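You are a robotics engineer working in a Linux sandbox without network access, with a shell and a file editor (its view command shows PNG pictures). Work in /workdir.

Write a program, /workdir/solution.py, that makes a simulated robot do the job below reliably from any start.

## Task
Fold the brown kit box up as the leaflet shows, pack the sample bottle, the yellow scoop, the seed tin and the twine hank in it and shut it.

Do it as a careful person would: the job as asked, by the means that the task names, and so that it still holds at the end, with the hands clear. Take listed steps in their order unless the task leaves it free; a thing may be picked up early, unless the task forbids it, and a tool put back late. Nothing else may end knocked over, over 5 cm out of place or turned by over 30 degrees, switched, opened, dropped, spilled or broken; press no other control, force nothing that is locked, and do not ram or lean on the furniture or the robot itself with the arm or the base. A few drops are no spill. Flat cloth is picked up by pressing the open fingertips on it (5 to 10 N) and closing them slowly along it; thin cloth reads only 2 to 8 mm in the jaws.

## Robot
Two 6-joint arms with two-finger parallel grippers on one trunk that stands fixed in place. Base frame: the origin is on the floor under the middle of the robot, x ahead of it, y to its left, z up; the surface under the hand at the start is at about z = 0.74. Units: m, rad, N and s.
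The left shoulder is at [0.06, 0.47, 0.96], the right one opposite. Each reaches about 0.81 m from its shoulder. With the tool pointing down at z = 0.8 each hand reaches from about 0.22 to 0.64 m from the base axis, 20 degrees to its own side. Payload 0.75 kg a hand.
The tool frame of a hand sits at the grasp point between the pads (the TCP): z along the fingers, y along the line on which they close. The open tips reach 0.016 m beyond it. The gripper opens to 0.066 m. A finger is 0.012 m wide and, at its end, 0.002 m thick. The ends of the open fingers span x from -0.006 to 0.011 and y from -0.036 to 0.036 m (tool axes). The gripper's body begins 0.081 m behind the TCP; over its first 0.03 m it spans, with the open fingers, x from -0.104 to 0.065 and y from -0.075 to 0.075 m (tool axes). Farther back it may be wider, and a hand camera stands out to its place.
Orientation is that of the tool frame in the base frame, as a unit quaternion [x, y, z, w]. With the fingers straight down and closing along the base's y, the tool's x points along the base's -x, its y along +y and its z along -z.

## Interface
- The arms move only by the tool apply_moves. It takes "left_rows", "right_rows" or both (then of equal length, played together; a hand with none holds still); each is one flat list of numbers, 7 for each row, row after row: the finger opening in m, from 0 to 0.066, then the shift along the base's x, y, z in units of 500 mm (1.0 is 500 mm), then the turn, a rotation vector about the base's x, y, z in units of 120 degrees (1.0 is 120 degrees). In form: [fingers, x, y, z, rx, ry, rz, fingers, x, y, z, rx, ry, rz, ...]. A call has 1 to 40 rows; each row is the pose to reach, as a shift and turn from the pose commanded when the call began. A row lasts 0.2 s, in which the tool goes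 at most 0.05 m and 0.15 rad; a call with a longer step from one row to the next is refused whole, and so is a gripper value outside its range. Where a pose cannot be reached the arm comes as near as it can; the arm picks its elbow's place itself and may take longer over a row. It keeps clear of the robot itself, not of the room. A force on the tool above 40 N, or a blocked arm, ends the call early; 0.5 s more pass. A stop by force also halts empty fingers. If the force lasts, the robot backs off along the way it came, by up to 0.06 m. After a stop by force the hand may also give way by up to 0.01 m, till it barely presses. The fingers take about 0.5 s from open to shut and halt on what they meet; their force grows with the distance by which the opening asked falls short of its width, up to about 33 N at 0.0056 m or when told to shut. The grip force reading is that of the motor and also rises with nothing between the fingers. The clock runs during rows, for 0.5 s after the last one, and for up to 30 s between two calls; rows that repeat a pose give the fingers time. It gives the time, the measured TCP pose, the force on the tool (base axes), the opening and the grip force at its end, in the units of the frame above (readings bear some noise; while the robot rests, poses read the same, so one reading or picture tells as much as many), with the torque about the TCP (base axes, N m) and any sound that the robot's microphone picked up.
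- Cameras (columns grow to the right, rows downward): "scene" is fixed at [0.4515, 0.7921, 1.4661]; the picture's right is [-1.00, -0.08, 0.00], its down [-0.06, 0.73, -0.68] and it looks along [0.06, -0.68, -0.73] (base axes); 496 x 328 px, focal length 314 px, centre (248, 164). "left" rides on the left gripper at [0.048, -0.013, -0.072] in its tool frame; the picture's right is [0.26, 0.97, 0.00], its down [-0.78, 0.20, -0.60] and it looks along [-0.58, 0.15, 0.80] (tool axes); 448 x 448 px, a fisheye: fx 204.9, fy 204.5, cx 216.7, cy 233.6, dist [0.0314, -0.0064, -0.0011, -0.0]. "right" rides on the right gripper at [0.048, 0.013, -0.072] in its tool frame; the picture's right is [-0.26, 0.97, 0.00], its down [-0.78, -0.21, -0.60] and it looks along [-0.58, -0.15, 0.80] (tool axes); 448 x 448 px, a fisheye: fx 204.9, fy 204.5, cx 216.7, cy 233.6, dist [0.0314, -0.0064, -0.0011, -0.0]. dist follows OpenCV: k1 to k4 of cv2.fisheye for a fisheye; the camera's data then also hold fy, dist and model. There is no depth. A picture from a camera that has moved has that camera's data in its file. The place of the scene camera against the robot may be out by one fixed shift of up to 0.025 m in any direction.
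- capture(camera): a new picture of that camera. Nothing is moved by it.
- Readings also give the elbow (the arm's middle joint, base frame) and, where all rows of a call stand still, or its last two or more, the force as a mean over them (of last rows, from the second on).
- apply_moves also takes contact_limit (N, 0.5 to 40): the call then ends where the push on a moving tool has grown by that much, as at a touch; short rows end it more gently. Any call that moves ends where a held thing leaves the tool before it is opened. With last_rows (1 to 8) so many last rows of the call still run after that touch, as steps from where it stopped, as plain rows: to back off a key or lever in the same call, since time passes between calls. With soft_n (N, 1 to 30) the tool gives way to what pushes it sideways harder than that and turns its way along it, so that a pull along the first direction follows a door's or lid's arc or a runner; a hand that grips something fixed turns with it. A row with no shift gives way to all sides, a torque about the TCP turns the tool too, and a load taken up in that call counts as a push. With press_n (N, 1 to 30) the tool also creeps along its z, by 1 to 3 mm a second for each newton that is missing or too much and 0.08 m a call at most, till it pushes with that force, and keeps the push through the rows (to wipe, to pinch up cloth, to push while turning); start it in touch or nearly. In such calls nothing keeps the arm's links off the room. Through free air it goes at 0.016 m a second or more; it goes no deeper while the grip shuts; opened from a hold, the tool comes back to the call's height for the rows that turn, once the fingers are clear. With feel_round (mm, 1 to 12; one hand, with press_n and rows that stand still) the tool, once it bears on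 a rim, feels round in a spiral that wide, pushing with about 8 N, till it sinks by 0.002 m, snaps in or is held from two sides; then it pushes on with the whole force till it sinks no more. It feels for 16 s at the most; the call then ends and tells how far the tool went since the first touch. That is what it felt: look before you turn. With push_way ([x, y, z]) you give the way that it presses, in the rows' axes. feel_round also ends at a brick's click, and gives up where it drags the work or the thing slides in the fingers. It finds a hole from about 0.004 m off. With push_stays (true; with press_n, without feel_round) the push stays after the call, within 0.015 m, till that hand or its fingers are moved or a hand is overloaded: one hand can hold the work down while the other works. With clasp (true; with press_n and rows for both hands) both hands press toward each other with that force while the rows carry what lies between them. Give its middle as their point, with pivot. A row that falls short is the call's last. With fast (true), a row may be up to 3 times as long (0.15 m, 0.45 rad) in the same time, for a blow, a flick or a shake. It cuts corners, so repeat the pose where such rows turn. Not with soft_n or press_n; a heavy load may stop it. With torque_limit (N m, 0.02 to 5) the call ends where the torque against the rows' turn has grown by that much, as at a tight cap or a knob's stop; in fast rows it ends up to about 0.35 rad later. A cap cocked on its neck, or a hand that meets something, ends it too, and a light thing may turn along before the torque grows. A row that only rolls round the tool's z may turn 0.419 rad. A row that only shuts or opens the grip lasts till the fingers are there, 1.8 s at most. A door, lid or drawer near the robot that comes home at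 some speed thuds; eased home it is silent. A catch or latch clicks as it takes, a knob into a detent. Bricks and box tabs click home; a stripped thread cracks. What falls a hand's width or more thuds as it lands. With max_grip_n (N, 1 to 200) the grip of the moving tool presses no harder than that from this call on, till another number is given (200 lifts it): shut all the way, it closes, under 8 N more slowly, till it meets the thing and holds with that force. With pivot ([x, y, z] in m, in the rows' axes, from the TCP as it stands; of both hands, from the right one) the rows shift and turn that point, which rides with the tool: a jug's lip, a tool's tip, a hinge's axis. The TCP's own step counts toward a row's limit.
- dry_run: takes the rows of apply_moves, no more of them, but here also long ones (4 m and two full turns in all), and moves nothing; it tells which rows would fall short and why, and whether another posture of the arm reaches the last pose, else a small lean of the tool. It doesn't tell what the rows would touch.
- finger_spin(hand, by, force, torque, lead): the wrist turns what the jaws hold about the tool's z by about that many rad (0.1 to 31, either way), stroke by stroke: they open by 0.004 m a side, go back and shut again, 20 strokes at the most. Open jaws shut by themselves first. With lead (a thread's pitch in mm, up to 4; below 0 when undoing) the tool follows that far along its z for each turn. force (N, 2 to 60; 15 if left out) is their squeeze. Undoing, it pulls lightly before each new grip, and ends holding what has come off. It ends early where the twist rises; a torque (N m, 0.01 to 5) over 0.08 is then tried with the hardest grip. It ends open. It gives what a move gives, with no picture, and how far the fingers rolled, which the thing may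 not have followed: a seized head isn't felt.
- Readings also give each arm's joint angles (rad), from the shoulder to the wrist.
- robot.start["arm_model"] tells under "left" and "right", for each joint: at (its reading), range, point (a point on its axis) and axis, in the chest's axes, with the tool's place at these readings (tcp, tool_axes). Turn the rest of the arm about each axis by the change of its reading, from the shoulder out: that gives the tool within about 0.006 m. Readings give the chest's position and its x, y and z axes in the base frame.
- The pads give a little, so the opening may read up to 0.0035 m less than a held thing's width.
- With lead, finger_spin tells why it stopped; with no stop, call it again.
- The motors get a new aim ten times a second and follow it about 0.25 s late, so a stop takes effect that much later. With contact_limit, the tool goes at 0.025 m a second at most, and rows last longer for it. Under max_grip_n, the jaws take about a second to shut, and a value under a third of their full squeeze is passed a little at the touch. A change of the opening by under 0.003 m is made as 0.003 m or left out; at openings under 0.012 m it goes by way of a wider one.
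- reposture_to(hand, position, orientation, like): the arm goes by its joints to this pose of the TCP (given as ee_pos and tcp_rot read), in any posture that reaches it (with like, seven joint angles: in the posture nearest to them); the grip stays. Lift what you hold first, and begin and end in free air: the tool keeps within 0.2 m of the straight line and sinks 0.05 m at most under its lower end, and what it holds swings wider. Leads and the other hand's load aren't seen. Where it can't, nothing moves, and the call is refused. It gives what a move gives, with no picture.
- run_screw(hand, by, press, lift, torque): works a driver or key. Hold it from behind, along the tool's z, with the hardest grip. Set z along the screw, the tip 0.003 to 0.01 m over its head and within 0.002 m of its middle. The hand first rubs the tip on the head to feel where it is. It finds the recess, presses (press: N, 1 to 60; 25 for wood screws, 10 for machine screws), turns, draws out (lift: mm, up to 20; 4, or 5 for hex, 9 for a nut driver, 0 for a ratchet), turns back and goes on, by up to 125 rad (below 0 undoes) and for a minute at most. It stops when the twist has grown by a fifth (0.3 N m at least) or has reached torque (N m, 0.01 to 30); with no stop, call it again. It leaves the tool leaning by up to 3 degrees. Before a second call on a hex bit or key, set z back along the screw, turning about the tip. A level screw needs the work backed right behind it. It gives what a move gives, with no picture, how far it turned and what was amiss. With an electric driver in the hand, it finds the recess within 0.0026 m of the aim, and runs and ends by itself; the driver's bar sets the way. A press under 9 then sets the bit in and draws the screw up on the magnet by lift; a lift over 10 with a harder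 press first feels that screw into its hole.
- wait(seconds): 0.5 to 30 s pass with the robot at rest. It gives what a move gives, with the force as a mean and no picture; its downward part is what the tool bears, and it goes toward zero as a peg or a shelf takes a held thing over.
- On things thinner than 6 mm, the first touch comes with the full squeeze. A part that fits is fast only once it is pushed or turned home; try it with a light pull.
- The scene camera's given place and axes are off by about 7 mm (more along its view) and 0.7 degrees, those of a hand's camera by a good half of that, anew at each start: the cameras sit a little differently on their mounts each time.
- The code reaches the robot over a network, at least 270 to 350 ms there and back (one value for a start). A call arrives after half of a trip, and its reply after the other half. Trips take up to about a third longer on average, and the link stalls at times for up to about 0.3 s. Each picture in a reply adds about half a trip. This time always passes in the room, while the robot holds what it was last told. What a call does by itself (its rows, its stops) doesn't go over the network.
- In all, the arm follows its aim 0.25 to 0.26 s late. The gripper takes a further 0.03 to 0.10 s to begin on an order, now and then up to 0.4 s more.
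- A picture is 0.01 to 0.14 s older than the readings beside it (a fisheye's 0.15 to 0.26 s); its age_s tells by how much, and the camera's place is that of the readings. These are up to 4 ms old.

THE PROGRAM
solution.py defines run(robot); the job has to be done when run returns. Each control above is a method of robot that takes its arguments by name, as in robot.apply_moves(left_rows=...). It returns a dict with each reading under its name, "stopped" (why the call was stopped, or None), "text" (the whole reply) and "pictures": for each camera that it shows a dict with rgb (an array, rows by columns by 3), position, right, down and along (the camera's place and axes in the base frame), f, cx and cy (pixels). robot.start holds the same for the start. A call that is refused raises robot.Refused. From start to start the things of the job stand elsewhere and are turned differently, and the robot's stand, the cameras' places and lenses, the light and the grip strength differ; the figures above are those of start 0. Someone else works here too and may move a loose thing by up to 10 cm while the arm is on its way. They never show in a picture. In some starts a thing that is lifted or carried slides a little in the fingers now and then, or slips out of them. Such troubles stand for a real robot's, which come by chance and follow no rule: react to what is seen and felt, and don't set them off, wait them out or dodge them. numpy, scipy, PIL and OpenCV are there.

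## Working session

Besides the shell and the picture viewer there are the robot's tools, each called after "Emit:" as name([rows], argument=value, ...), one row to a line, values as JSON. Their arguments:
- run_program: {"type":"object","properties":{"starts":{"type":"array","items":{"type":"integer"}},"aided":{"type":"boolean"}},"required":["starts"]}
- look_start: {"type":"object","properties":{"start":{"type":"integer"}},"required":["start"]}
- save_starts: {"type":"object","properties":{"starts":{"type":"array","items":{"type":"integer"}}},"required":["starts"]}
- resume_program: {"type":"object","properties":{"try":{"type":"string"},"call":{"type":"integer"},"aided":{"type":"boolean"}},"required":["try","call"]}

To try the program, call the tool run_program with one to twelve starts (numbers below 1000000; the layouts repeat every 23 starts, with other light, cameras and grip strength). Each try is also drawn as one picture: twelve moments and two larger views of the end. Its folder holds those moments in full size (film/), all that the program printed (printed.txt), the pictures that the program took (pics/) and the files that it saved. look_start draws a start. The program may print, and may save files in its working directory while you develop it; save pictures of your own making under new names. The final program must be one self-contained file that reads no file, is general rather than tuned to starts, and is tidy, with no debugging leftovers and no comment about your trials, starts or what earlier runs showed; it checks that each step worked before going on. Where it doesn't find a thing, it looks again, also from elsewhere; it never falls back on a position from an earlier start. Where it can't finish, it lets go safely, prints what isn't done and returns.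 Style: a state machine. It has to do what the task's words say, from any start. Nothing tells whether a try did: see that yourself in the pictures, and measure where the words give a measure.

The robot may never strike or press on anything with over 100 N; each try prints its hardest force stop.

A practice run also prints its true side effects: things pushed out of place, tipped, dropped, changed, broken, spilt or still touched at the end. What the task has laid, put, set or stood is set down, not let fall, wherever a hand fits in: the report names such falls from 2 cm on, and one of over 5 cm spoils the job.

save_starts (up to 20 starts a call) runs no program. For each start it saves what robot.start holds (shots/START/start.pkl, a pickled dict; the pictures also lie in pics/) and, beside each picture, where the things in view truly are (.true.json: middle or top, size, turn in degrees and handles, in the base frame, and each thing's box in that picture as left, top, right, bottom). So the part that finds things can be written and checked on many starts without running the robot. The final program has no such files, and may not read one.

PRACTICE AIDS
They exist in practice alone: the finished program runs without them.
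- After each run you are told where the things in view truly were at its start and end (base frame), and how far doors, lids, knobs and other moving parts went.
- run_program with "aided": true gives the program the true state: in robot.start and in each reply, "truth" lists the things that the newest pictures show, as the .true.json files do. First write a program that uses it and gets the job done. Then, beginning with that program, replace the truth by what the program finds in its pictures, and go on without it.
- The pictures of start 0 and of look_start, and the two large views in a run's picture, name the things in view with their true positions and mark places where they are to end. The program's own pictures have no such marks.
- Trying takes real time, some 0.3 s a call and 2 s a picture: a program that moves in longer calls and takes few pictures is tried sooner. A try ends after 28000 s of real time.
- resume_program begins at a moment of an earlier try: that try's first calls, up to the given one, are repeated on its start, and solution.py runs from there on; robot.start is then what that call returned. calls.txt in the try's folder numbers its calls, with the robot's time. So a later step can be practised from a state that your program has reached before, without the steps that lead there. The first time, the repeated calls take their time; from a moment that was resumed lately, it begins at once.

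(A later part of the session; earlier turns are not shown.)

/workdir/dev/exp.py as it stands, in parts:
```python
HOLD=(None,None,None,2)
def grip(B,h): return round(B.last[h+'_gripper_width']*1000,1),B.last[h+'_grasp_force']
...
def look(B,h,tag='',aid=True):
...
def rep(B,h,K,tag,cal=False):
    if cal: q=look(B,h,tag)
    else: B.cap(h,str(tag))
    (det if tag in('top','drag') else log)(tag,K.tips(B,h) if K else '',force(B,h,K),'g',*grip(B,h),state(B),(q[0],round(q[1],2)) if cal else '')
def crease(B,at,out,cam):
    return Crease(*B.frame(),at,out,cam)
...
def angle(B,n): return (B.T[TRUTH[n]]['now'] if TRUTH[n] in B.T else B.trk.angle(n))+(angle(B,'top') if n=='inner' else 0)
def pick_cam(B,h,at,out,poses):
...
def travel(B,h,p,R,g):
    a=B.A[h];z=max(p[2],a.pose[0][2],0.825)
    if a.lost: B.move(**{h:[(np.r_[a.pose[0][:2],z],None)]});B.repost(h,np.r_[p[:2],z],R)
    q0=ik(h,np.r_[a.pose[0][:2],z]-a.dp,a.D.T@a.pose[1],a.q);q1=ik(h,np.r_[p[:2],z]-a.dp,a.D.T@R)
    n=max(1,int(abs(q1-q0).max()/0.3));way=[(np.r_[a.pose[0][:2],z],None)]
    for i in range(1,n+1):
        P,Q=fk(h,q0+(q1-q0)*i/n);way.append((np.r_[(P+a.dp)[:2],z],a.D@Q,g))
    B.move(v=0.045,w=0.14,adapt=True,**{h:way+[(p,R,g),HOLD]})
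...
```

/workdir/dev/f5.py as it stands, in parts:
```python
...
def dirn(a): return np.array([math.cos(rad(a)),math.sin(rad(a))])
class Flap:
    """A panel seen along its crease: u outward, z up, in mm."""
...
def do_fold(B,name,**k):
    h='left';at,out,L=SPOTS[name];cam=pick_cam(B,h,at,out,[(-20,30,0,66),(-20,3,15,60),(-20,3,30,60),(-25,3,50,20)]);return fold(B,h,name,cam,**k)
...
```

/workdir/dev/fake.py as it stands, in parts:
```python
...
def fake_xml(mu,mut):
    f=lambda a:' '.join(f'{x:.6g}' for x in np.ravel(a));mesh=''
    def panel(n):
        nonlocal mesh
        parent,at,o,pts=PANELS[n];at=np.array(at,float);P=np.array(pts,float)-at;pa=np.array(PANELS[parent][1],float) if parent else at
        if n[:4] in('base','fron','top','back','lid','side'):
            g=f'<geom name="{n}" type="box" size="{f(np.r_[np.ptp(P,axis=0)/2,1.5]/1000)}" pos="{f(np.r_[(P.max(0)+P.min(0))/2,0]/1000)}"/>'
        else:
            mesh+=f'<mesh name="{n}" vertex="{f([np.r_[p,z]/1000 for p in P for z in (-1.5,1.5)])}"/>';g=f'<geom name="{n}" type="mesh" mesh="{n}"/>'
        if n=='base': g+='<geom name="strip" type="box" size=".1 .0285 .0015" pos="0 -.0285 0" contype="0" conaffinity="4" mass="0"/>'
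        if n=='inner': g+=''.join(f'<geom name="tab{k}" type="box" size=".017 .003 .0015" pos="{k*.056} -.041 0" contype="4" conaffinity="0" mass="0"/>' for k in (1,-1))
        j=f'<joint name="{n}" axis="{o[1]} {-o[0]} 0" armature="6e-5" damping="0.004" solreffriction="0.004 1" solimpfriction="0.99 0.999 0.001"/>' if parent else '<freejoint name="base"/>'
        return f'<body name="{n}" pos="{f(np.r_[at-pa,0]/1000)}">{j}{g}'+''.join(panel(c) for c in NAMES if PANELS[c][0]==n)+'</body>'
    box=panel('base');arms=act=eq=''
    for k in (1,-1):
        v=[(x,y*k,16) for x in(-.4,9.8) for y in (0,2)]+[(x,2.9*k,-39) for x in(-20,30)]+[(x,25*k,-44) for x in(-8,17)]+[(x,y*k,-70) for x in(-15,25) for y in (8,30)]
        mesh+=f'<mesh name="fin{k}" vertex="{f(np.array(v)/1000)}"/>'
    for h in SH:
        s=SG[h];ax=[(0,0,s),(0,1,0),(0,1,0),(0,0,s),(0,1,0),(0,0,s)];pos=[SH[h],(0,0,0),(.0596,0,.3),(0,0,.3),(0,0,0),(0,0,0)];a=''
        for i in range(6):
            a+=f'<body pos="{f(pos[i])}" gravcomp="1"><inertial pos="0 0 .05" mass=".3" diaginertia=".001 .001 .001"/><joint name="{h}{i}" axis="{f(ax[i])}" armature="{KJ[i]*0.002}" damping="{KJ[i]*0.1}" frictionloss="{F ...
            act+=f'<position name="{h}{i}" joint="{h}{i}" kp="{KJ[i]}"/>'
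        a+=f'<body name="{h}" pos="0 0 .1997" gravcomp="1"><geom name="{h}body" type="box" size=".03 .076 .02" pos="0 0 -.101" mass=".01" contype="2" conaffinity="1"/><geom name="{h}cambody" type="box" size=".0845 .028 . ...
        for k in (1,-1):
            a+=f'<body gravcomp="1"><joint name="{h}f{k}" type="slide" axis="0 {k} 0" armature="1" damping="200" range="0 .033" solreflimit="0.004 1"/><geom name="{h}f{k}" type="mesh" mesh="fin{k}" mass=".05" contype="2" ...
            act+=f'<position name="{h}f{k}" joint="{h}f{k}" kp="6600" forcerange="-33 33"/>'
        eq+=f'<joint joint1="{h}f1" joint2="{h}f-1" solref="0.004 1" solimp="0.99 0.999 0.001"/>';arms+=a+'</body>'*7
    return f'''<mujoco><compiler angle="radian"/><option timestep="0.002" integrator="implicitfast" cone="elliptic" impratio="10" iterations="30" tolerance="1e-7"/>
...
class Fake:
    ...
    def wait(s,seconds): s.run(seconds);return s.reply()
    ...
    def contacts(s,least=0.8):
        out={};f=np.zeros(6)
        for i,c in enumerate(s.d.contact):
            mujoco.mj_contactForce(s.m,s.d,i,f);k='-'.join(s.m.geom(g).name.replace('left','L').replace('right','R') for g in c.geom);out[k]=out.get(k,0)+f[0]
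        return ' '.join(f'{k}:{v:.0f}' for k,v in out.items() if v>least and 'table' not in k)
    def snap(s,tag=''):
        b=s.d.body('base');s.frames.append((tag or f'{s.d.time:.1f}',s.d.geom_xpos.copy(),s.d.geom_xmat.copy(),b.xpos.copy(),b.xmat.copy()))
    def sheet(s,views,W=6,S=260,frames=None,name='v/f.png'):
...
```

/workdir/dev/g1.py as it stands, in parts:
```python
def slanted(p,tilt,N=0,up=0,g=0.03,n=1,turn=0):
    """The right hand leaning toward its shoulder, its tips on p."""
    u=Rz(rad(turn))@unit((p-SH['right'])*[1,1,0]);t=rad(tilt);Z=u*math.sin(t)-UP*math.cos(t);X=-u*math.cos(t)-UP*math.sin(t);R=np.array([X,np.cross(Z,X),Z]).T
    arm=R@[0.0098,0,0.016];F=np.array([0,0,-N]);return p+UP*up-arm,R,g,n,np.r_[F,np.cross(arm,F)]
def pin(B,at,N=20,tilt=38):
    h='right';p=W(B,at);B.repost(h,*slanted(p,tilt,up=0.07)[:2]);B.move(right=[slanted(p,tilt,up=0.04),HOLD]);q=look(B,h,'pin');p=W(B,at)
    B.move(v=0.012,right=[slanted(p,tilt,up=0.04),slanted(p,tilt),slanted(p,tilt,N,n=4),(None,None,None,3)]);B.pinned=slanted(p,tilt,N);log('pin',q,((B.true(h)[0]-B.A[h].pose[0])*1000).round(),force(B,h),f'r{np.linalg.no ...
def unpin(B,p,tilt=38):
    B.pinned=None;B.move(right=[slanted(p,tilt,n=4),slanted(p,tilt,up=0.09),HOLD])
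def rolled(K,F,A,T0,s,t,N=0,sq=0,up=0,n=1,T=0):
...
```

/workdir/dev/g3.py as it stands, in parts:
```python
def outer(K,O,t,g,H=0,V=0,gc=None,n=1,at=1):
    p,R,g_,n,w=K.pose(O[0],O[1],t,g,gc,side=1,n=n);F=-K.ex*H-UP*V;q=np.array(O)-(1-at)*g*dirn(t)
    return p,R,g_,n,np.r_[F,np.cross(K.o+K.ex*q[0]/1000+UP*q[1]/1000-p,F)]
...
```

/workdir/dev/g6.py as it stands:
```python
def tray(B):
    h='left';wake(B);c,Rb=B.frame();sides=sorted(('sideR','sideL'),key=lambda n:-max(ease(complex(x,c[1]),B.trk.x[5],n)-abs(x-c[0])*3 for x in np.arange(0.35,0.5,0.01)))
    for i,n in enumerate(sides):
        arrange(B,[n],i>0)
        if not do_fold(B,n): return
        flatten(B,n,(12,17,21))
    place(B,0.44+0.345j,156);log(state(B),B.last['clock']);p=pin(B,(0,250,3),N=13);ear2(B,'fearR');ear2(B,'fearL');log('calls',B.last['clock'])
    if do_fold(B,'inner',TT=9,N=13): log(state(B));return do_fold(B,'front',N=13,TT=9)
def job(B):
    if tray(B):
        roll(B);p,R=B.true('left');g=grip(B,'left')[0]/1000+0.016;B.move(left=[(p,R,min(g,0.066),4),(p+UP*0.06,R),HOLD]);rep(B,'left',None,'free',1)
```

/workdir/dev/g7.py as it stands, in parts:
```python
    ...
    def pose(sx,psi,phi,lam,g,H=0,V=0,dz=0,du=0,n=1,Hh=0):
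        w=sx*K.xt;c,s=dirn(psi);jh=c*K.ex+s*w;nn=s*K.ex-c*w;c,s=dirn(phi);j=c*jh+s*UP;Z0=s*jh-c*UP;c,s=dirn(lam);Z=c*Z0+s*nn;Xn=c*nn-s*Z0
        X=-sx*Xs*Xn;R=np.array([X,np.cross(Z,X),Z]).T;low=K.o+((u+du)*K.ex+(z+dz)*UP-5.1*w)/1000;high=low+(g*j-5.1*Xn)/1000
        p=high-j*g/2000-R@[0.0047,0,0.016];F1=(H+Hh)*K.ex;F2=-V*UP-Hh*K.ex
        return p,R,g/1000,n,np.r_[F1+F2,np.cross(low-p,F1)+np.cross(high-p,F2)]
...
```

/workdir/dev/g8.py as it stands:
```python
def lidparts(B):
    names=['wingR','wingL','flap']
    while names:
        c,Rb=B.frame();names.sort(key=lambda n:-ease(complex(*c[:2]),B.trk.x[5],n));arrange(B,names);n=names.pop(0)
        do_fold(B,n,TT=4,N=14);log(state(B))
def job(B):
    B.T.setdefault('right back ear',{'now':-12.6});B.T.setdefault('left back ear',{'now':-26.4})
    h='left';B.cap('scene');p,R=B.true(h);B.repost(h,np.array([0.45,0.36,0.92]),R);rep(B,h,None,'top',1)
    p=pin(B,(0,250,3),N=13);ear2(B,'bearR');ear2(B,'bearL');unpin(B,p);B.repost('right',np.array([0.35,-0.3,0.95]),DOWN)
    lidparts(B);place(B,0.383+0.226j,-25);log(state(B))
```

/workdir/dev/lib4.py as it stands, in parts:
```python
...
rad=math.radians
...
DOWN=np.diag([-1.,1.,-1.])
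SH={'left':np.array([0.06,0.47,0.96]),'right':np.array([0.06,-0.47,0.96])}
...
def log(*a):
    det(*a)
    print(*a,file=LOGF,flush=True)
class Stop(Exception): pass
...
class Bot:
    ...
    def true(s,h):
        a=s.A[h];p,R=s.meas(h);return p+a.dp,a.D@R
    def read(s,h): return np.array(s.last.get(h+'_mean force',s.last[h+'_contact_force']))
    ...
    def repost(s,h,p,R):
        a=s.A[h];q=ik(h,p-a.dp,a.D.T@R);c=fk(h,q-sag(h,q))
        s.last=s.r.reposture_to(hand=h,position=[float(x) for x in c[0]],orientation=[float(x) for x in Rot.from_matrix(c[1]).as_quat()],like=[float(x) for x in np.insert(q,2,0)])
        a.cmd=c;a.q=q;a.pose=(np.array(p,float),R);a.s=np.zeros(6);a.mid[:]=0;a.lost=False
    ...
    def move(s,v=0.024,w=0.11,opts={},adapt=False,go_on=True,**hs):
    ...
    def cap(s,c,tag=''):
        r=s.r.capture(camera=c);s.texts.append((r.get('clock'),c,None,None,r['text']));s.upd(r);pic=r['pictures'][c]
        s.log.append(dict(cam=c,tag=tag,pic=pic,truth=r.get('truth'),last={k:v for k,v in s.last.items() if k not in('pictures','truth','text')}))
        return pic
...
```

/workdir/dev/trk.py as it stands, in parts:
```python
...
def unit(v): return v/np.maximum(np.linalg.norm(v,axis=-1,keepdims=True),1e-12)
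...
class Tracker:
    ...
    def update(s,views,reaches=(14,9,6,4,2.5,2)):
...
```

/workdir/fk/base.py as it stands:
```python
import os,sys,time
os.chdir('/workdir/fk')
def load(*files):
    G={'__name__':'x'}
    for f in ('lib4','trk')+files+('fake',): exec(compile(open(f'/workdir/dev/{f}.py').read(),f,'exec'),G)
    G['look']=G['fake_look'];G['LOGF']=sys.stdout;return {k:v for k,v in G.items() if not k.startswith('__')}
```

```bash
cd /workdir
cat > dev/g9.py <<'E'
def lidpt(b,l,s,off=1.5): return np.array([0,1.5])+43.2*dirn(b)+s*dirn(b+l)+off*dirn(b+l-90)
def back_up(B,h='left',top=50,x0=0):
    cam=pick_cam(B,h,(x0,66.5),(0,1),[(166,50,0,30),(150,80,25,0),(100,135,50,0)]);K=crease(B,(x0,66.5),(0,1),cam);f=angle(B,'flap')
    def at(th,g,up=0,n=1,T=0):
        p=lidpt(th,0,122.8,0)+(14+up)*dirn(th+f);return K.pose(p[0],p[1],th+f-90,g,side=0,n=n,T=T)
    travel(B,h,*at(0,30,45)[:3]);look(B,h,'flap');K=crease(B,(x0,66.5),(0,1),cam)
    B.move(v=0.016,opts=dict(max_grip_n=15),**{h:[at(0,30,45),at(0,30),at(0,0,n=2),HOLD]});w=grip(B,h)
    B.move(v=0.016,**{h:[at(th,0,T=min(th/3,3)) for th in np.linspace(5,top,8)]+[HOLD]});rep(B,h,K,f'up {w}');low=0.58*top-3
    B.move(v=0.016,opts=dict(max_grip_n=200),**{h:[at(th,0) for th in np.linspace(top,low,4)]+[at(low,30,n=2),at(low,30,45),HOLD]});rep(B,h,K,'free',1)
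def shut(B,release,h='left',x0=0,S=75):
    cam=pick_cam(B,h,(x0,66.5),(0,1),[(130,120,0,66),(130,20,0,66),(-60,120,0,66),(-120,50,18,50)]);K=crease(B,(x0,66.5),(0,1),cam);b0,l0=angle(B,'back'),angle(B,'lid');C=lidpt(b0,l0,124.3)
    travel(B,h,*K.pose(C[0]+8,C[1]+45,0,66,side=1)[:3]);look(B,h,'lid');K=crease(B,(x0,66.5),(0,1),cam)
    def go(tag,way,**k):
        ok=B.move(**k,**{h:way+[HOLD]});rep(B,h,K,tag)
        if not ok: raise Stop(tag)
    def corner(b):
        C=lidpt(b,l0,124.3);return outer(K,(C[0],max(C[1]-(124.3-S),12)),0,66,2)
    def on(l,t=0,g=66,fwd=0,V=2,n=1): return outer(K,lidpt(90,l,S)-[fwd,0],t,g,2*math.cos(rad(l)),V*math.sin(rad(l)),n=n)
    try:
        go('back',[outer(K,(C[0]+8,max(C[1]-49,12)),0,66)]+[corner(b) for b in np.linspace(b0,85,8)],v=0.02)
        go('l45',[on(l,fwd=1) for l in (max(l0,10),20,32,45)],v=0.016);release();look(B,h,'l45');K=crease(B,(x0,66.5),(0,1),cam)
        go('l68',[on(l,t,fwd=w) for l,t,w in ((53,5,1),(61,11,2),(68,18,3))],v=0.01);look(B,h,'l68');K=crease(B,(x0,66.5),(0,1),cam)
        g=lambda l,t,u:(lidpt(90,l,S)[0]-u)/math.cos(rad(t))
        go('push',[on(69,18,g(69,18,-120.5),n=3)])
        go('in',[on(74,17,g(74,17,-120.5),n=2),on(78,12,g(78,12,-121),n=2,V=3)])
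        go('down',[on(82,4,62,n=2,V=4,fwd=1),on(90,-4,62,n=4,V=6,fwd=2)])
        for V in (8,16): go(f'V{V}',[on(90,-4,62,n=4,V=V+6,fwd=2)])
        go('off',[on(89,-4,62,n=3,V=0,fwd=2),on(86,-4,62,n=3,V=0)]);go('off2',[on(70,0,66,n=4,V=0)])
    except Stop: pass
    p,R=B.true(h);B.move(**{h:[(p+UP*0.09,R),HOLD]});rep(B,h,None,'free',1)
def press_flat(B,name,h='left',N=12):
    S=Flap(B,name);at,out=S.at,S.out;cam=pick_cam(B,h,at,out,[(0,50,0,0),(-25,5,-20,0)]);K=crease(B,at,out,cam);th0=angle(B,name);a=S.L-9
    pt=lambda th,off=1.5:np.array([0,1.5])+a*dirn(th)+off*dirn(th-90)
    travel(B,h,*outer(K,(pt(th0,8)[0],60),0,40)[:3]);look(B,h,'press');K=crease(B,at,out,cam)
def job(B):
    h='left';B.cap('scene');p,R=B.true(h);B.repost(h,np.array([0.45,0.36,0.92]),R);rep(B,h,None,'top',1)
    p=pin(B,(0,-62,46),N=13,tilt=48)
    if angle(B,'flap')<60 and not do_fold(B,'flap',TT=9,N=13): pass
    back_up(B);shut(B,lambda:(unpin(B,p,48),B.repost('right',np.array([0.35,-0.3,0.95]),DOWN)))
E
cat > fk/t10.py <<'E'
from base import *
globals().update(load('exp','f5','g1','g3','g4','g5','g6','g7','g8','g9'));G=do_fold.__globals__;G['DETF']=open('det.txt','w')
k=eval(sys.argv[1]) if len(sys.argv)>1 else {}
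R=Fake(c=(0.383,0.232),yaw=-25,sets={'side':88,'fear':90,'bear':83,'wing':90,'flap':float(sys.argv[2]) if len(sys.argv)>2 else 93},click=True,k=k,film=1.5);B=Bot(R);B.said={};job(B);print(R.d.time)
R.sheet([((0,60,70),0,0,380)],W=7,S=220,frames=R.frames[-42::2])
E
cd fk && time python t10.py 2>&1 | cut -c1-150
```

```text
pin (200, 0.9) [-1.  0. -0.] 12:-1,-2,13 r0.71
up (2.8, 9.3) [[94.7, 137.0], [96.4, 139.3]] 6:3,1,1 g 2.8 9.3 box 383,232,1 -25 t1 fro=90.3 top=90.5 bac=40.3 lid=10.8 fla=93.7 siR=90.0 feR=90.2 beR
free [[106.9, 119.2], [133.1, 133.7]] 8:-0,-0,0 g 30.0 0.0 box 383,232,0 -24 t0 fro=89.3 top=90.7 bac=15.2 lid=-1.1 fla=94.8 beR=86.4 beL=86.4 (200, 0
back [[-47.0, 121.3], [19.0, 121.4]] 3:2,0,1 g 66.0 0.0 box 382,231,0 -25 t0 fro=90.3 top=90.6 bac=67.8 lid=20.6 fla=94.3 feR=90.3 beR=88.5 feL=90.4 b
l45 [[-119.2, 101.9], [-53.2, 101.9]] 5:1,-0,3 g 66.0 0.0 box 382,231,0 -25 t0 bac=90.3 lid=43.1 fla=94.1 beR=90.1 beL=90.1 
l68 [[-133.6, 55.7], [-70.8, 76.2]] 5:2,0,3 g 66.0 0.0 box 382,230,0 -25 t0 fro=90.0 top=90.0 lid=66.6 fla=93.8 feR=90.2 feL=90.3 
push [[-122.7, 60.3], [-71.0, 77.0]] 5:-0,1,4 g 54.3 2.0 box 381,228,0 -24 t0 bac=89.4 lid=66.8 fla=101.7 beR=89.7 beL=89.7 
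in [[-122.5, 54.6], [-75.4, 64.4]] 6:-0,-1,4 g 48.1 1.6 box 381,228,0 -24 t0 bac=89.3 lid=76.9 fla=102.7 
down [[-137.5, 50.0], [-75.7, 45.7]] 6:0,-1,5 g 62.0 0.0 box 381,228,0 -24 t0 fro=89.8 bac=90.5 lid=89.9 fla=97.5 beR=90.1 wiR=90.3 beL=90.1 wiL=90.3 
V8 [[-137.5, 47.6], [-75.7, 43.5]] 9:0,-2,11 g 61.9 0.0 box 381,228,0 -24 t0 fro=89.9 bac=90.6 lid=91.8 fla=97.0 feL=90.2 
V16 [[-137.5, 46.2], [-75.9, 42.0]] 16:0,-2,18 g 61.8 0.0 box 381,228,0 -24 t0 fro=90.0 lid=92.7 fla=97.1 beR=90.0 wiR=90.4 
off [[-137.3, 59.2], [-75.4, 54.9]] 7:0,2,2 g 62.0 0.0 box 381,227,0 -24 t0 fro=89.9 bac=90.1 lid=83.1 fla=96.7 beR=89.8 wiR=90.3 feL=90.3 beL=89.8 
off2 [[-135.6, 74.3], [-70.4, 74.3]] 7:1,-0,2 g 65.2 0.5 box 380,225,0 -24 t0 bac=87.8 lid=69.5 fla=96.4 feR=90.3 beR=89.6 beL=89.6 
free  8:-0,-0,0 g 65.0 0.0 box 340,146,0 -26 t0 bac=47.2 lid=49.7 fla=96.0 beR=87.9 beL=87.9 (200, 0.9)
53.90000000001991
real	0m5.157s
user	0m5.047s
sys	0m0.123s
```

```bash
cd /workdir && tail -3 runs/056_start0/calls.txt | cut -c1-150; bash mk.sh dev/lib4.py dev/trk.py dev/exp.py dev/f5.py dev/g1.py dev/g3.py dev/g4.py dev/g5.py dev/g6.py dev/g7.py dev/g8.py dev/g9.py; cat >> solution.py <<'E'
job0=job
def job(B):
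    for n,a in (('lid flap',2),('right lid wing',87.9),('left lid wing',90),('right back ear',84),('left back ear',82)): B.T.setdefault(n,{'now':a})
    job0(B)
E
```

```text
434 816.0 s apply_moves
435 824.4 s apply_moves
436 824.7 s capture
```

Emit:
resume_program(try="056_start0", call=436, aided=true)

```text
start 0: the program ran to its end; ended at 905 s after 40 calls; force stops 3, the hardest at 43 N; side effects: kit roll is still touched; picture: runs/057_start0/film.png
truly, at the start (base frame, m): brown kit box middle [0.47, 0.252, 0.741], turned -11.0 degrees; sample bottle middle [0.573, -0.021, 0.759], turned -90.0 degrees; brown kit box inside top [0.47, 0.254, 0.743], turned -11.0 degrees; yellow scoop middle [0.574, -0.127, 0.759], turned -90.0 degrees; seed tin middle [0.488, -0.013, 0.759], turned -90.0 degrees; twine hank middle [0.489, -0.123, 0.759], turned -90.0 degrees; brown kit box left front ear middle [0.332, 0.187, 0.741], turned to -0.0 degrees (shut 90.0, open 0.0); brown kit box left side middle [0.349, 0.276, 0.741], turned to 0.0 degrees (shut 90.0, open 0.0); brown kit box wall top middle [0.448, 0.141, 0.741], turned to -0.0 degrees (shut 90.0, open 0.0); brown kit box inner wall middle [0.444, 0.117, 0.741], turned to -0.0 degrees (shut 90.0, open 0.0); brown kit box front wall middle [0.453, 0.166, 0.741], turned to -0.0 degrees (shut 90.0, open 0.0); goods board middle [0.528, -0.068, 0.748], turned -90.0 degrees; brown kit box left back ear middle [0.366, 0.362, 0.741], turned to 0.0 degrees (shut 90.0, open 0.0); brown kit box back wall middle [0.487, 0.339, 0.741], turned to -0.0 degrees (shut 90.0, open 0.0); brown kit box right front ear middle [0.574, 0.14, 0.741], turned to -0.0 degrees (shut 90.0, open 0.0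); brown kit box right side middle [0.591, 0.229, 0.741], turned to 0.0 degrees (shut 90.0, open 0.0)
truly, at the end (base frame, m): brown kit box middle [0.382, 0.232, 0.741], turned -24.0 degrees; sample bottle middle [0.573, -0.021, 0.759], turned -90.0 degrees; brown kit box inside top [0.383, 0.234, 0.743], turned -24.0 degrees; yellow scoop middle [0.574, -0.127, 0.759], turned -90.0 degrees; seed tin middle [0.488, -0.013, 0.759], turned -90.0 degrees; twine hank middle [0.489, -0.123, 0.759], turned -90.0 degrees; brown kit box wall top middle [0.356, 0.175, 0.785], turned to 87.9 degrees (shut 90.0, open 0.0); brown kit box front wall middle [0.355, 0.172, 0.763], turned to 90.6 degrees (shut 90.0, open 0.0); brown kit box inner wall middle [0.357, 0.179, 0.764], turned to 91.1 degrees (shut 90.0, open 0.0); brown kit box right side middle [0.475, 0.19, 0.763], turned to 89.1 degrees (shut 90.0, open 0.0); brown kit box left side middle [0.289, 0.275, 0.763], turned to 89.1 degrees (shut 90.0, open 0.0); brown kit box right back ear middle [0.48, 0.26, 0.763], turned to 84.4 degrees (shut 90.0, open 0.0); brown kit box left back ear middle [0.339, 0.325, 0.763], turned to 82.5 degrees (shut 90.0, open 0.0); brown kit box back wall middle [0.418, 0.312, 0.746], turned to 11.6 degrees (shut 90.0, open 0.0); brown kit box lid middle [0.452, 0.386, 0.762], turned to -0.7 degrees (shut 90.0, open 0.0); brown kit box right lid wing middle [0.541, 0.346, 0.778], turned to 87.9 degrees (shut 90.0, open 0.0)
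truly, parts that move: brown kit box left front ear turns from 90 (shut) to 0 (open) degrees: -0 at the start, -0 to 90.6 on the way, 90.6 at the end; brown kit box left side turns from 90 (shut) to 0 (open) degrees: 0 at the start, 0 to 89.4 on the way, 89.1 at the end; brown kit box wall top turns from 90 (shut) to 0 (open) degrees: -0 at the start, -0 to 87.9 on the way, 87.9 at the end; brown kit box inner wall turns from 90 (shut) to 0 (open) degrees: -0 at the start, -0 to 94 on the way, 91.1 at the end; brown kit box front wall turns from 90 (shut) to 0 (open) degrees: -0 at the start, -0 to 90.7 on the way, 90.6 at the end; brown kit box left back ear turns from 90 (shut) to 0 (open) degrees: 0 at the start, 0 to 82.5 on the way, 82.5 at the end; brown kit box back wall turns from 90 (shut) to 0 (open) degrees: -0 at the start, -0.8 to 39.5 on the way, 11.6 at the end; brown kit box right front ear turns from 90 (shut) to 0 (open) degrees: -0 at the start, -0 to 90.4 on the way, 90.3 at the end
```

```bash
cd /workdir && grep -v "held\|seg" $(ls -dt runs/*/ | head -1)det.txt | cut -c1-170
```

```text
mount left [ 0.4  1.1 -3. ] 1.04 0.59
top  14:-13,4,-2 g 35.8 0.0 box 383,232,1 -25 t0 fro=89.3 top=85.0 inn=94.0 fla=2.0 siR=88.8 beR=84.1 wiR=87.9 siL=89.4 feL=89.5 beL=82.2 wiL=90.0 (129, 0.87)
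mount right [ 1.5  1.6 -3.2] 0.98 0.44
pin (192, 0.7966804979253111) [-1. -0.  2.] 20:-1,-3,22 r0.71
flap psi69 r0.42
      bite -3.0 -2.94 [[-30.0, 2.9], [33.9, -0.3]] 64.0 10.0 25:15,-3,21
  2.0 I[-30.4, 1.7] s-0 19:-2,3,20 [10.0] -> 45 44 [] (52.6, 3.6) 24:9,-2,22 [-26.4, 4.5] 21 
  17.8 I[-30.7, 2.4] s0 19:2,-3,21 [] -> 168 162 [] (5.8, 15.9) 26:3,-1,25 [-28.5, 3.4] 50 
flap psi69 r0.42 2 B>44 18 Z>162 = 91 in 34s
up (2.0, 17.6) [[89.9, 136.2], [91.2, 137.8]] 5:3,-1,2 g 2.0 17.2 box 382,232,1 -25 t0 fro=90.6 top=85.3 inn=93.8 bac=39.5 lid=13.5 fla=89.2 siR=89.0 feR=90.4 siL=89.0 
free [[108.7, 118.5], [135.1, 132.3]] 8:-0,1,0 g 29.8 0.0 box 382,232,1 -24 t0 fro=90.1 inn=93.7 fla=91.0 beR=84.4 (10, 0.28)
back [[-53.3, 120.2], [12.7, 119.9]] 3:1,-0,1 g 66.0 0.1 box 382,232,1 -25 t0 bac=11.6 feL=89.7 beL=82.5 
  ! row 8 (left hand): the force on the tool passed its limit a 8
['clock: 900.7', 'left_ee_pos: [0.3939, 0.2314, 0.8725]'] ['left_contact_force: [5.4, -3.0, 3.0]', 'right_contact_force: [-2.3, -8.9, 0.6]', 'stopped in row 8 (left hand)
repinned [-1.   1.5 21.3]
l45 [[-98.1, 112.6], [-32.1, 113.2]] 7:-1,-6,3 g 66.0 0.0 box 382,232,0 -24 t0 fro=90.6 top=87.9 inn=91.1 
free  8:-1,1,-0 g 66.0 0.1 box 382,232,0 -24 t0 siR=89.1 siL=89.1 (171, 0.94)
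```

```bash
cd /workdir && python - <<'E'
s=open('dev/fake.py').read()
s=s.replace('''mass=".01" contype="2" conaffinity="1"/>''','''mass=".01" contype="{2+8*(h=='left')}" conaffinity="{1+8*(h!='left')}"/>''')
open('dev/fake.py','w').write(s)
s=open('dev/g9.py').read()
s=s.replace("def back_up(B,h='left',top=50,x0=0)","def back_up(B,h='left',top=54,x0=20)").replace("def shut(B,release,h='left',x0=0,S=75)","def shut(B,release,h='left',x0=-25,S=75)")
s=s.replace("+[at(low,30,n=2),at(low,30,45),HOLD]});rep(B,h,K,'free',1)","+[at(low,30,n=2),at(low,30,45),HOLD]});B.T['back wall']={'now':15};B.T['lid']={'now':0};B.cap('scene');rep(B,h,K,'free',1)").replace("low=0.58*top-3","low=0.58*top-12")
s=s.replace("C=lidpt(b,l0,124.3);return outer(K,(C[0],max(C[1]-(124.3-S),12)),0,66,2)","P=lidpt(b,l0,124.3);return outer(K,(P[0],P[1]-np.interp(b+l0,[45,78],[e0,124.3-S])),0,66,2)")
s=s.replace("C=lidpt(b0,l0,124.3)\n","C=lidpt(b0,l0,124.3);e0=min(124.3-S,C[1]-8)\n").replace("(C[0]+8,max(C[1]-49,12))","(C[0]+8,C[1]-e0)").replace("(max(l0,10),20,32,45)","(max(l0,10),20,30,40)")
s=s.replace("p=pin(B,(0,-62,46),N=13,tilt=48)","SPOTS['flap']=((30,232.5),(0,1),35);p=pin(B,(55,-62,46),N=13,tilt=48,g=0.06);log('j',B.A['right'].q)").replace("unpin(B,p,48)","unpin(B,p,48,0.06)")
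open('dev/g9.py','w').write(s)
s=open('dev/g1.py').read()
s=s.replace("def pin(B,at,N=20,tilt=38):\n    h='right'","def pin(B,at,N=20,tilt=38,g=0.03):\n    slanted=lambda *a,**k:slanted0(*a,g=g,**k);h='right'").replace("def unpin(B,p,tilt=38):\n    B.pinned=None","def unpin(B,p,tilt=38,g=0.03):\n    slanted=lambda *a,**k:slanted0(*a,g=g,**k);B.pinned=None").replace("def pin(","slanted0=slanted\ndef pin(")
open('dev/g1.py','w').write(s)
E
cd fk && time python t10.py 2>&1 | cut -c1-150
```

```text
pin (200, 0.9) [-1.  0. -0.] 11:-1,-2,13 r0.71
j [1.0627 1.0241 0.9855 0.     0.2943 0.    ]
up (2.8, 9.3) [[84.9, 143.5], [86.4, 145.8]] 6:3,1,1 g 2.8 9.3 box 383,232,1 -24 t1 fro=90.3 top=90.5 bac=44.4 lid=10.9 fla=93.5 siR=90.0 feR=90.2 beR
free [[119.8, 106.1], [147.5, 117.4]] 8:-0,-0,0 g 30.0 0.0 box 383,231,0 -24 t0 fro=89.7 top=90.6 bac=18.5 fla=94.9 feR=90.1 beR=86.7 feL=90.1 beL=86.
back [[-50.3, 121.4], [15.7, 121.3]] 3:2,0,1 g 66.0 0.0 box 382,230,0 -24 t0 fro=90.3 top=90.5 bac=76.1 lid=9.9 fla=94.4 feR=90.2 beR=88.9 beL=88.9 
l45 [[-113.7, 105.8], [-47.7, 105.9]] 5:2,-0,3 g 66.0 0.0 box 382,230,0 -24 t0 fro=90.2 bac=90.3 lid=37.5 fla=94.2 beR=90.1 beL=90.1 
l68 [[-133.5, 55.5], [-70.7, 76.0]] 5:2,-0,3 g 66.0 0.0 box 380,228,0 -24 t0 fro=90.0 top=90.0 lid=66.3 fla=93.9 feR=90.1 feL=90.0 
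push [[-122.1, 60.0], [-70.4, 76.7]] 5:0,0,4 g 54.3 2.2 box 380,226,0 -24 t0 bac=89.7 lid=66.4 fla=102.8 beR=89.7 beL=89.7 
in [[-122.1, 54.5], [-74.9, 64.4]] 6:-0,-1,5 g 48.3 2.0 box 380,226,0 -24 t0 lid=76.3 fla=104.8 
down [[-137.3, 50.1], [-75.4, 45.9]] 6:1,-1,5 g 62.0 0.1 box 380,226,0 -24 t0 fro=89.8 bac=90.5 lid=89.9 fla=97.3 beR=90.1 wiR=90.3 beL=90.1 wiL=90.3 
V8 [[-137.3, 48.4], [-75.5, 44.2]] 10:1,-2,11 g 61.9 0.0 box 380,226,0 -24 t0 lid=91.2 fla=96.9 
V16 [[-137.3, 46.2], [-75.5, 42.0]] 16:0,-2,17 g 61.9 0.0 box 379,226,0 -24 t0 fro=90.0 bac=90.6 lid=92.7 feR=90.0 beR=90.0 beL=90.2 
off [[-137.2, 58.8], [-75.3, 54.4]] 8:0,2,3 g 62.0 0.0 box 379,226,0 -24 t0 fro=89.9 bac=90.1 lid=83.4 fla=96.6 feR=90.1 beR=89.8 beL=89.8 
off2 [[-135.6, 74.0], [-70.4, 74.0]] 7:1,-0,2 g 65.2 0.5 box 378,224,0 -23 t0 bac=87.8 lid=69.7 fla=96.4 beR=89.6 beL=89.6 
free  8:-0,-0,0 g 65.0 0.0 box 352,144,0 -15 t0 bac=48.2 lid=50.2 fla=96.0 beR=87.9 wiR=90.2 beL=87.9 (200, 0.9)
54.90000000002113
real	0m5.457s
user	0m5.331s
sys	0m0.131s
```

```bash
cd /workdir && python - <<'E'
s=open('dev/g9.py').read()
s=s.replace("ok=B.move(**k,**{h:way+[HOLD]});rep(B,h,K,tag)","ok=B.move(**k,**{h:way+[HOLD]});B.cap('scene',tag);rep(B,h,K,tag)")
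s=s.replace("rep(B,h,None,'free',1)\ndef press_flat","B.r.wait(seconds=3);B.cap('scene');rep(B,h,None,'free')\ndef press_flat")
open('dev/g9.py','w').write(s)
E
bash mk.sh dev/lib4.py dev/trk.py dev/exp.py dev/f5.py dev/g1.py dev/g3.py dev/g4.py dev/g5.py dev/g6.py dev/g7.py dev/g8.py dev/g9.py; cat >> solution.py <<'E'
job0=job
def job(B):
    for n,a in (('lid flap',2),('right lid wing',87.9),('left lid wing',90),('right back ear',84),('left back ear',82)): B.T.setdefault(n,{'now':a})
    job0(B)
E
```

```text
(no output)
```

Emit:
resume_program(try="056_start0", call=436, aided=true)

```text
start 0: the program ran to its end; ended at 937 s after 65 calls; force stops 1, the hardest at 40 N; side effects: kit board was pushed out of place; kit lid is still touched; picture: runs/058_start0/film.png
truly, at the start (base frame, m): brown kit box middle [0.47, 0.252, 0.741], turned -11.0 degrees; sample bottle middle [0.573, -0.021, 0.759], turned -90.0 degrees; brown kit box inside top [0.47, 0.254, 0.743], turned -11.0 degrees; yellow scoop middle [0.574, -0.127, 0.759], turned -90.0 degrees; seed tin middle [0.488, -0.013, 0.759], turned -90.0 degrees; twine hank middle [0.489, -0.123, 0.759], turned -90.0 degrees; brown kit box left front ear middle [0.332, 0.187, 0.741], turned to -0.0 degrees (shut 90.0, open 0.0); brown kit box left side middle [0.349, 0.276, 0.741], turned to 0.0 degrees (shut 90.0, open 0.0); brown kit box wall top middle [0.448, 0.141, 0.741], turned to -0.0 degrees (shut 90.0, open 0.0); brown kit box inner wall middle [0.444, 0.117, 0.741], turned to -0.0 degrees (shut 90.0, open 0.0); brown kit box front wall middle [0.453, 0.166, 0.741], turned to -0.0 degrees (shut 90.0, open 0.0); goods board middle [0.528, -0.068, 0.748], turned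 -90.0 degrees; brown kit box left back ear middle [0.366, 0.362, 0.741], turned to 0.0 degrees (shut 90.0, open 0.0); brown kit box back wall middle [0.487, 0.339, 0.741], turned to -0.0 degrees (shut 90.0, open 0.0); brown kit box right front ear middle [0.574, 0.14, 0.741], turned to -0.0 degrees (shut 90.0, open 0.0); brown kit box right side middle [0.591, 0.229, 0.741], turned to 0.0 degrees (shut 90.0, open 0.0)
truly, at the end (base frame, m): brown kit box middle [0.352, 0.003, 0.762], turned 36.0 degrees; sample bottle middle [0.6, -0.056, 0.759], turned -80.0 degrees; brown kit box inside top [0.351, 0.004, 0.764], turned 36.0 degrees; yellow scoop middle [0.618, -0.162, 0.759], turned -81.0 degrees; seed tin middle [0.515, -0.062, 0.759], turned -80.0 degrees; twine hank middle [0.534, -0.171, 0.759], turned -80.0 degrees; brown kit box lid flap middle [0.311, 0.045, 0.941], turned to 90.4 degrees (shut 90.0, open 0.0); brown kit box lid middle [0.302, 0.062, 0.88], turned to 19.0 degrees (shut 90.0, open 0.0); brown kit box left lid wing middle [0.233, -0.008, 0.878], turned to 90.0 degrees (shut 90.0, open 0.0); brown kit box right lid wing middle [0.39, 0.106, 0.887], turned to 87.8 degrees (shut 90.0, open 0.0); brown kit box back wall middle [0.308, 0.06, 0.798], turned to 58.7 degrees (shut 90.0, open 0.0); brown kit box left back ear middle [0.254, 0.004, 0.795], turned to 86.7 degrees (shut 90.0, open 0.0); brown kit box right back ear middle [0.379, 0.095, 0.802], turned to 86.7 degrees (shut 90.0, open 0.0); brown kit box left side middle [0.271, -0.061, 0.778], turned to 88.9 degrees (shut 90.0, open 0.0); brown kit box wall top middle [0.393, -0.056, 0.789], turned to 84.5 degrees (shut 90.0, open 0.0); brown kit box right side middle [0.436, 0.059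, 0.788], turned to 88.9 degrees (shut 90.0, open 0.0)
truly, parts that move: brown kit box left front ear turns from 90 (shut) to 0 (open) degrees: -0 at the start, -0 to 90 on the way, 90 at the end; brown kit box left side turns from 90 (shut) to 0 (open) degrees: 0 at the start, 0 to 89.4 on the way, 88.9 at the end; brown kit box wall top turns from 90 (shut) to 0 (open) degrees: -0 at the start, -0 to 85 on the way, 84.5 at the end; brown kit box inner wall turns from 90 (shut) to 0 (open) degrees: -0 at the start, -0 to 94.5 on the way, 94.5 at the end; brown kit box front wall turns from 90 (shut) to 0 (open) degrees: -0 at the start, -0 to 90.6 on the way, 89.3 at the end; brown kit box left back ear turns from 90 (shut) to 0 (open) degrees: 0 at the start, 0 to 90.8 on the way, 86.7 at the end; brown kit box back wall turns from 90 (shut) to 0 (open) degrees: -0 at the start, -0.4 to 90.7 on the way, 58.7 at the end; brown kit box right front ear turns from 90 (shut) to 0 (open) degrees: -0 at the start, -0 to -0 on the way, -0 at the end
```

```bash
cd /workdir && grep -v "held\|seg" $(ls -dt runs/*/ | head -1)det.txt | cut -c1-170
```

```text
mount left [ 0.1  1.3 -3.1] 1.02 0.34
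top  14:-14,3,-2 g 35.8 0.0 box 383,232,1 -25 t0 fro=89.3 top=85.0 inn=94.0 fla=2.0 siR=88.8 beR=84.1 wiR=87.9 siL=89.4 feL=89.5 beL=82.2 wiL=90.0 (140, 0.88)
mount right [ 1.1  1.5 -2.2] 1.35 0.13
pin (157, 0.6514522821576764) [-0. -1. -0.] 24:7,11,21 r0.71
j [ 1.0773  0.9924  1.0669 -0.0586  0.2095  0.0268]
flap psi70 r0.45
      bite -3.0 -3.27 [[-28.7, 3.0], [34.8, -0.6]] 63.6 9.7 31:17,-5,26
  2.0 I[-29.1, 1.1] s0 20:0,-5,20 [9.7] -> 45 46 [] (53.2, 3.8) 23:10,-1,20 [-26.2, 4.4] 21 
  17.8 I[-30.3, 0.8] s0 19:-0,1,20 [] -> 168 163 [] (5.8, 16.5) 25:2,-2,25 [-28.1, 3.4] 49 
flap psi70 r0.45 2 B>46 18 Z>163 = 90 in 33s
up (2.0, 17.6) [[81.5, 143.5], [82.7, 145.1]] 3:2,-4,1 g 2.0 17.3 box 382,233,2 -24 t1 fro=90.6 top=84.8 inn=94.2 bac=40.9 lid=14.1 fla=89.7 siR=88.9 beR=84.5 
free [[124.1, 106.7], [152.0, 117.1]] 9:-0,2,-0 g 29.8 0.0 box 382,233,1 -24 t0 fro=89.3 bac=14.6 fla=90.1 beR=84.4 (58, 0.82)
back [[-52.5, 120.5], [13.5, 120.3]] 9:2,7,-2 g 66.0 0.1 box 381,232,1 -24 t0 fro=90.6 top=84.6 inn=94.4 bac=77.2 lid=10.1 beL=88.4 
l45 [[-115.5, 102.5], [-49.5, 102.3]] 3:0,-5,2 g 66.0 0.0 box 381,232,1 -24 t0 fro=90.5 bac=90.6 lid=37.2 siL=88.9 feL=90.0 
l68 [[-138.3, 60.1], [-75.3, 79.6]] 16:9,7,5 g 66.0 0.1 box 325,86,1 15 t1 fro=89.3 top=84.5 inn=94.5 bac=80.9 lid=43.3 beR=88.8 beL=88.8 
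push [[-122.6, 64.7], [-70.7, 81.0]] 15:17,2,6 g 54.4 3.0 box 334,38,3 35 t3 bac=89.1 lid=31.9 fla=94.3 beR=89.5 beL=89.5 
in [[-124.9, 72.7], [-74.6, 82.4]] 18:5,0,20 g 51.2 14.9 box 337,30,4 35 t3 bac=90.6 lid=23.2 fla=97.0 beR=90.1 beL=90.1 
down [[-146.5, 79.6], [-82.9, 72.6]] 31:7,2,33 g 64.0 14.1 box 340,15,5 31 t4 lid=17.4 fla=97.2 beR=91.0 beL=90.8 
  ! row 5 (left hand): the force on the tool passed its limit a 6
['clock: 927.8', 'left_ee_pos: [0.3129, 0.0327, 0.8312]'] ['left_contact_force: [1.0, -4.3, 5.7]', 'right_contact_force: [1.9, 1.7, 2.2]', 'stopped in row 5 (left hand): 
V8 [[-146.8, 79.9], [-83.2, 72.8]] 7:-3,0,7 g 64.0 14.3 box 341,15,5 31 t4 lid=17.3 beR=90.2 beL=90.0 
free  8:-2,3,-6 g 63.2 0.4 box 352,3,21 36 t14 bac=58.7 lid=19.0 fla=90.4 beR=86.7 beL=86.7 
```

```bash
cd /workdir
python - <<'E'
s=open('dev/g9.py').read()
a=s.index("        go('l45'");b=s.index("    except Stop")
s=s[:a]+'''        go('l45',[on(l,t,fwd=1) for l,t in ((max(l0,10),-2),(20,-6),(32,-12),(45,-20))],v=0.016)
        go('l62',[on(l,-20,fwd=2) for l in (54,62)],v=0.01)
        go('l79',[on(l,-20,fwd=2,V=3) for l in (68,74,80)],v=0.006)
        if angle(B,'lid')<75: go('more',[on(83,-20,fwd=2,V=5,n=3)])
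        if angle(B,'lid')<75: raise Stop()
        release()
        go('down',[on(90,-20,n=5,V=5,fwd=2)])
        for V in (8,16): go(f'V{V}',[on(90,-20,n=4,V=V+4,fwd=2)])
        go('off',[on(89,-20,n=3,V=0,fwd=2),on(83,-20,n=5,V=0)])
        if angle(B,'lid')<86: return
'''+s[b:]
s=s.replace("x0=-25,S=75","x0=-30,S=75").replace("p=pin(B,(55,-62,46),N=13,tilt=48,g=0.06)","p=pin(B,(45,-62,46),N=13,tilt=44,g=0.04)").replace("unpin(B,p,48,0.06)","withdraw(B,p)").replace("(-120,50,18,50)]","(-40,50,-20,66)]")
s=s.replace("def press_flat","def withdraw(B,p):\n    B.pinned=None;u=unit((p-SH['right'])*[1,1,0]);B.move(right=[slanted(p,44,g=0.04,n=3),slanted(p-u*0.006,44,g=0.04,up=0.006),slanted(p-u*0.07,44,g=0.04,up=0.06),HOLD])\ndef press_flat")
open('dev/g9.py','w').write(s)
E
cd fk && time python t10.py {} 88 2>&1 | cut -c1-150
```

```text
pin (200, 0.9) [-1.  0. -0.] 11:-1,-1,13 r0.71
j [ 1.0768  1.05    0.8948 -0.      0.4288  0.    ]
up (2.8, 9.3) [[85.6, 144.7], [87.3, 146.9]] 6:3,1,1 g 2.8 9.3 box 383,232,1 -24 t1 fro=90.3 top=90.6 bac=44.2 lid=11.0 fla=88.6 siR=90.0 feR=90.2 beR
free [[124.2, 109.1], [152.9, 118.1]] 8:-0,-0,0 g 30.0 0.0 box 383,231,0 -24 t0 fro=89.7 bac=18.4 fla=90.0 feR=90.1 beR=86.7 feL=90.1 beL=86.7 (200, 0
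back [[-50.5, 121.3], [15.5, 121.3]] 3:2,0,1 g 66.0 0.0 box 382,230,0 -24 t0 fro=90.3 top=90.7 bac=76.3 lid=10.1 fla=89.3 beR=89.0 beL=89.0 
l45 [[-115.1, 124.0], [-53.1, 101.4]] 5:2,0,3 g 66.0 0.0 box 382,230,0 -24 t0 bac=90.3 lid=43.0 fla=89.2 beR=90.1 beL=90.1 
l62 [[-129.8, 105.9], [-67.8, 83.3]] 4:1,-0,3 g 66.0 0.0 box 382,230,0 -24 t0 lid=60.5 fla=89.0 
l79 [[-130.9, 101.7], [-69.0, 79.1]] 29:8,8,26 g 66.0 0.0 box 382,230,0 -24 t0 top=91.4 inn=89.7 lid=63.7 fla=92.9 siR=90.1 siL=90.1 
more [[-136.4, 84.5], [-74.5, 61.9]] 11:2,0,10 g 65.9 0.0 box 382,230,0 -24 t0 top=90.9 inn=90.0 bac=89.5 lid=78.7 fla=108.7 beR=89.7 beL=89.7 
down [[-138.7, 70.0], [-76.9, 47.4]] 6:-0,-2,4 g 65.8 0.0 box 382,230,0 -24 t0 fro=89.9 top=90.0 bac=90.5 lid=89.1 fla=92.7 beR=90.1 wiR=90.2 beL=90.0
V8 [[-138.5, 69.2], [-76.8, 46.8]] 10:-0,-2,11 g 65.7 0.0 box 382,230,0 -24 t0 fro=89.8 lid=89.6 fla=92.2 siR=90.0 siL=90.0 beL=90.1 
V16 [[-137.5, 64.7], [-76.1, 42.7]] 15:-0,-3,16 g 65.2 0.0 box 380,232,0 -24 t0 fro=89.9 bac=90.6 lid=92.6 fla=92.0 siR=90.1 beR=90.0 wiR=90.3 siL=90.
off [[-137.0, 80.1], [-75.1, 57.5]] 7:-0,0,2 g 65.9 0.0 box 380,231,0 -24 t0 fro=89.7 top=90.1 inn=90.2 bac=89.9 lid=81.7 fla=95.4 siR=90.0 beR=89.8 s
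52.70000000001844
real	0m7.503s
user	0m6.433s
sys	0m0.235s
```

```bash
cd /workdir/fk && cat > t10.py <<'E'
from base import *
globals().update(load('exp','f5','g1','g3','g4','g5','g6','g7','g8','g9'));G=do_fold.__globals__;G['DETF']=open('det.txt','w')
k=eval(sys.argv[1]) if len(sys.argv)>1 else {}
R=Fake(c=(0.383,0.232),yaw=-25,sets={'side':88,'fear':90,'bear':83,'wing':90,'flap':float(sys.argv[2]) if len(sys.argv)>2 else 93},click=True,k=k);B=Bot(R);B.said={}
rep0=rep
def rep(B,h,K,tag,cal=False):
    rep0(B,h,K,tag,cal)
    if tag[0] in 'lmd': print('     ',R.contacts(0.5));R.snap(tag)
G['rep']=rep;job(B);print(R.d.time)
R.sheet([((0,-30,70),0,0,200)],W=4,S=260)
E
python t10.py {} 88 2>&1 | cut -c1-200 | sed -n 6,16p
```

```text
l45 [[-115.1, 124.0], [-53.1, 101.4]] 5:2,0,3 g 66.0 0.0 box 382,230,0 -24 t0 bac=90.3 lid=43.0 fla=89.2 beR=90.1 beL=90.1 
      front-fearR:1 front-fearL:1 top-fearR:2 top-fearL:2 top-Rf1:6 top-Rf-1:7 lid-Lf1:3
l62 [[-129.8, 105.9], [-67.8, 83.3]] 4:1,-0,3 g 66.0 0.0 box 382,230,0 -24 t0 lid=60.5 fla=89.0 
      front-fearR:1 front-fearL:1 top-fearR:2 top-fearL:2 top-Rf1:6 top-Rf-1:7 lid-Lf1:3
l79 [[-130.9, 101.7], [-69.0, 79.1]] 29:8,8,26 g 66.0 0.0 box 382,230,0 -24 t0 top=91.4 inn=89.7 lid=63.7 fla=92.9 siR=90.1 siL=90.1 
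      front-fearR:1 front-fearL:1 top-fearR:4 top-fearL:4 top-Rf1:18 top-Rf-1:6 back-bearR:1 back-bearL:1 lid-Lf1:21 flap-Rf1:9
more [[-136.4, 84.5], [-74.5, 61.9]] 11:2,0,10 g 65.9 0.0 box 382,230,0 -24 t0 top=90.9 inn=90.0 bac=89.5 lid=78.7 fla=108.7 beR=89.7 beL=89.7 
      top-fearR:3 top-fearL:3 top-Rf1:11 top-Rf-1:5 lid-Lf1:7 flap-Rf1:4 wingR-bearR:2 wingL-bearL:2
down [[-138.7, 70.0], [-76.9, 47.4]] 6:-0,-2,4 g 65.8 0.0 box 382,230,0 -24 t0 fro=89.9 top=90.0 bac=90.5 lid=89.1 fla=92.7 beR=90.1 wiR=90.2 beL=90.0 wiL=90.2 
      back-bearR:5 back-bearL:5 lid-Lf1:4 wingR-bearR:7 wingL-bearL:6
V8 [[-138.5, 69.2], [-76.8, 46.8]] 10:-0,-2,11 g 65.7 0.0 box 382,230,0 -24 t0 fro=89.8 lid=89.6 fla=92.2 siR=90.0 siL=90.0 beL=90.1 
```

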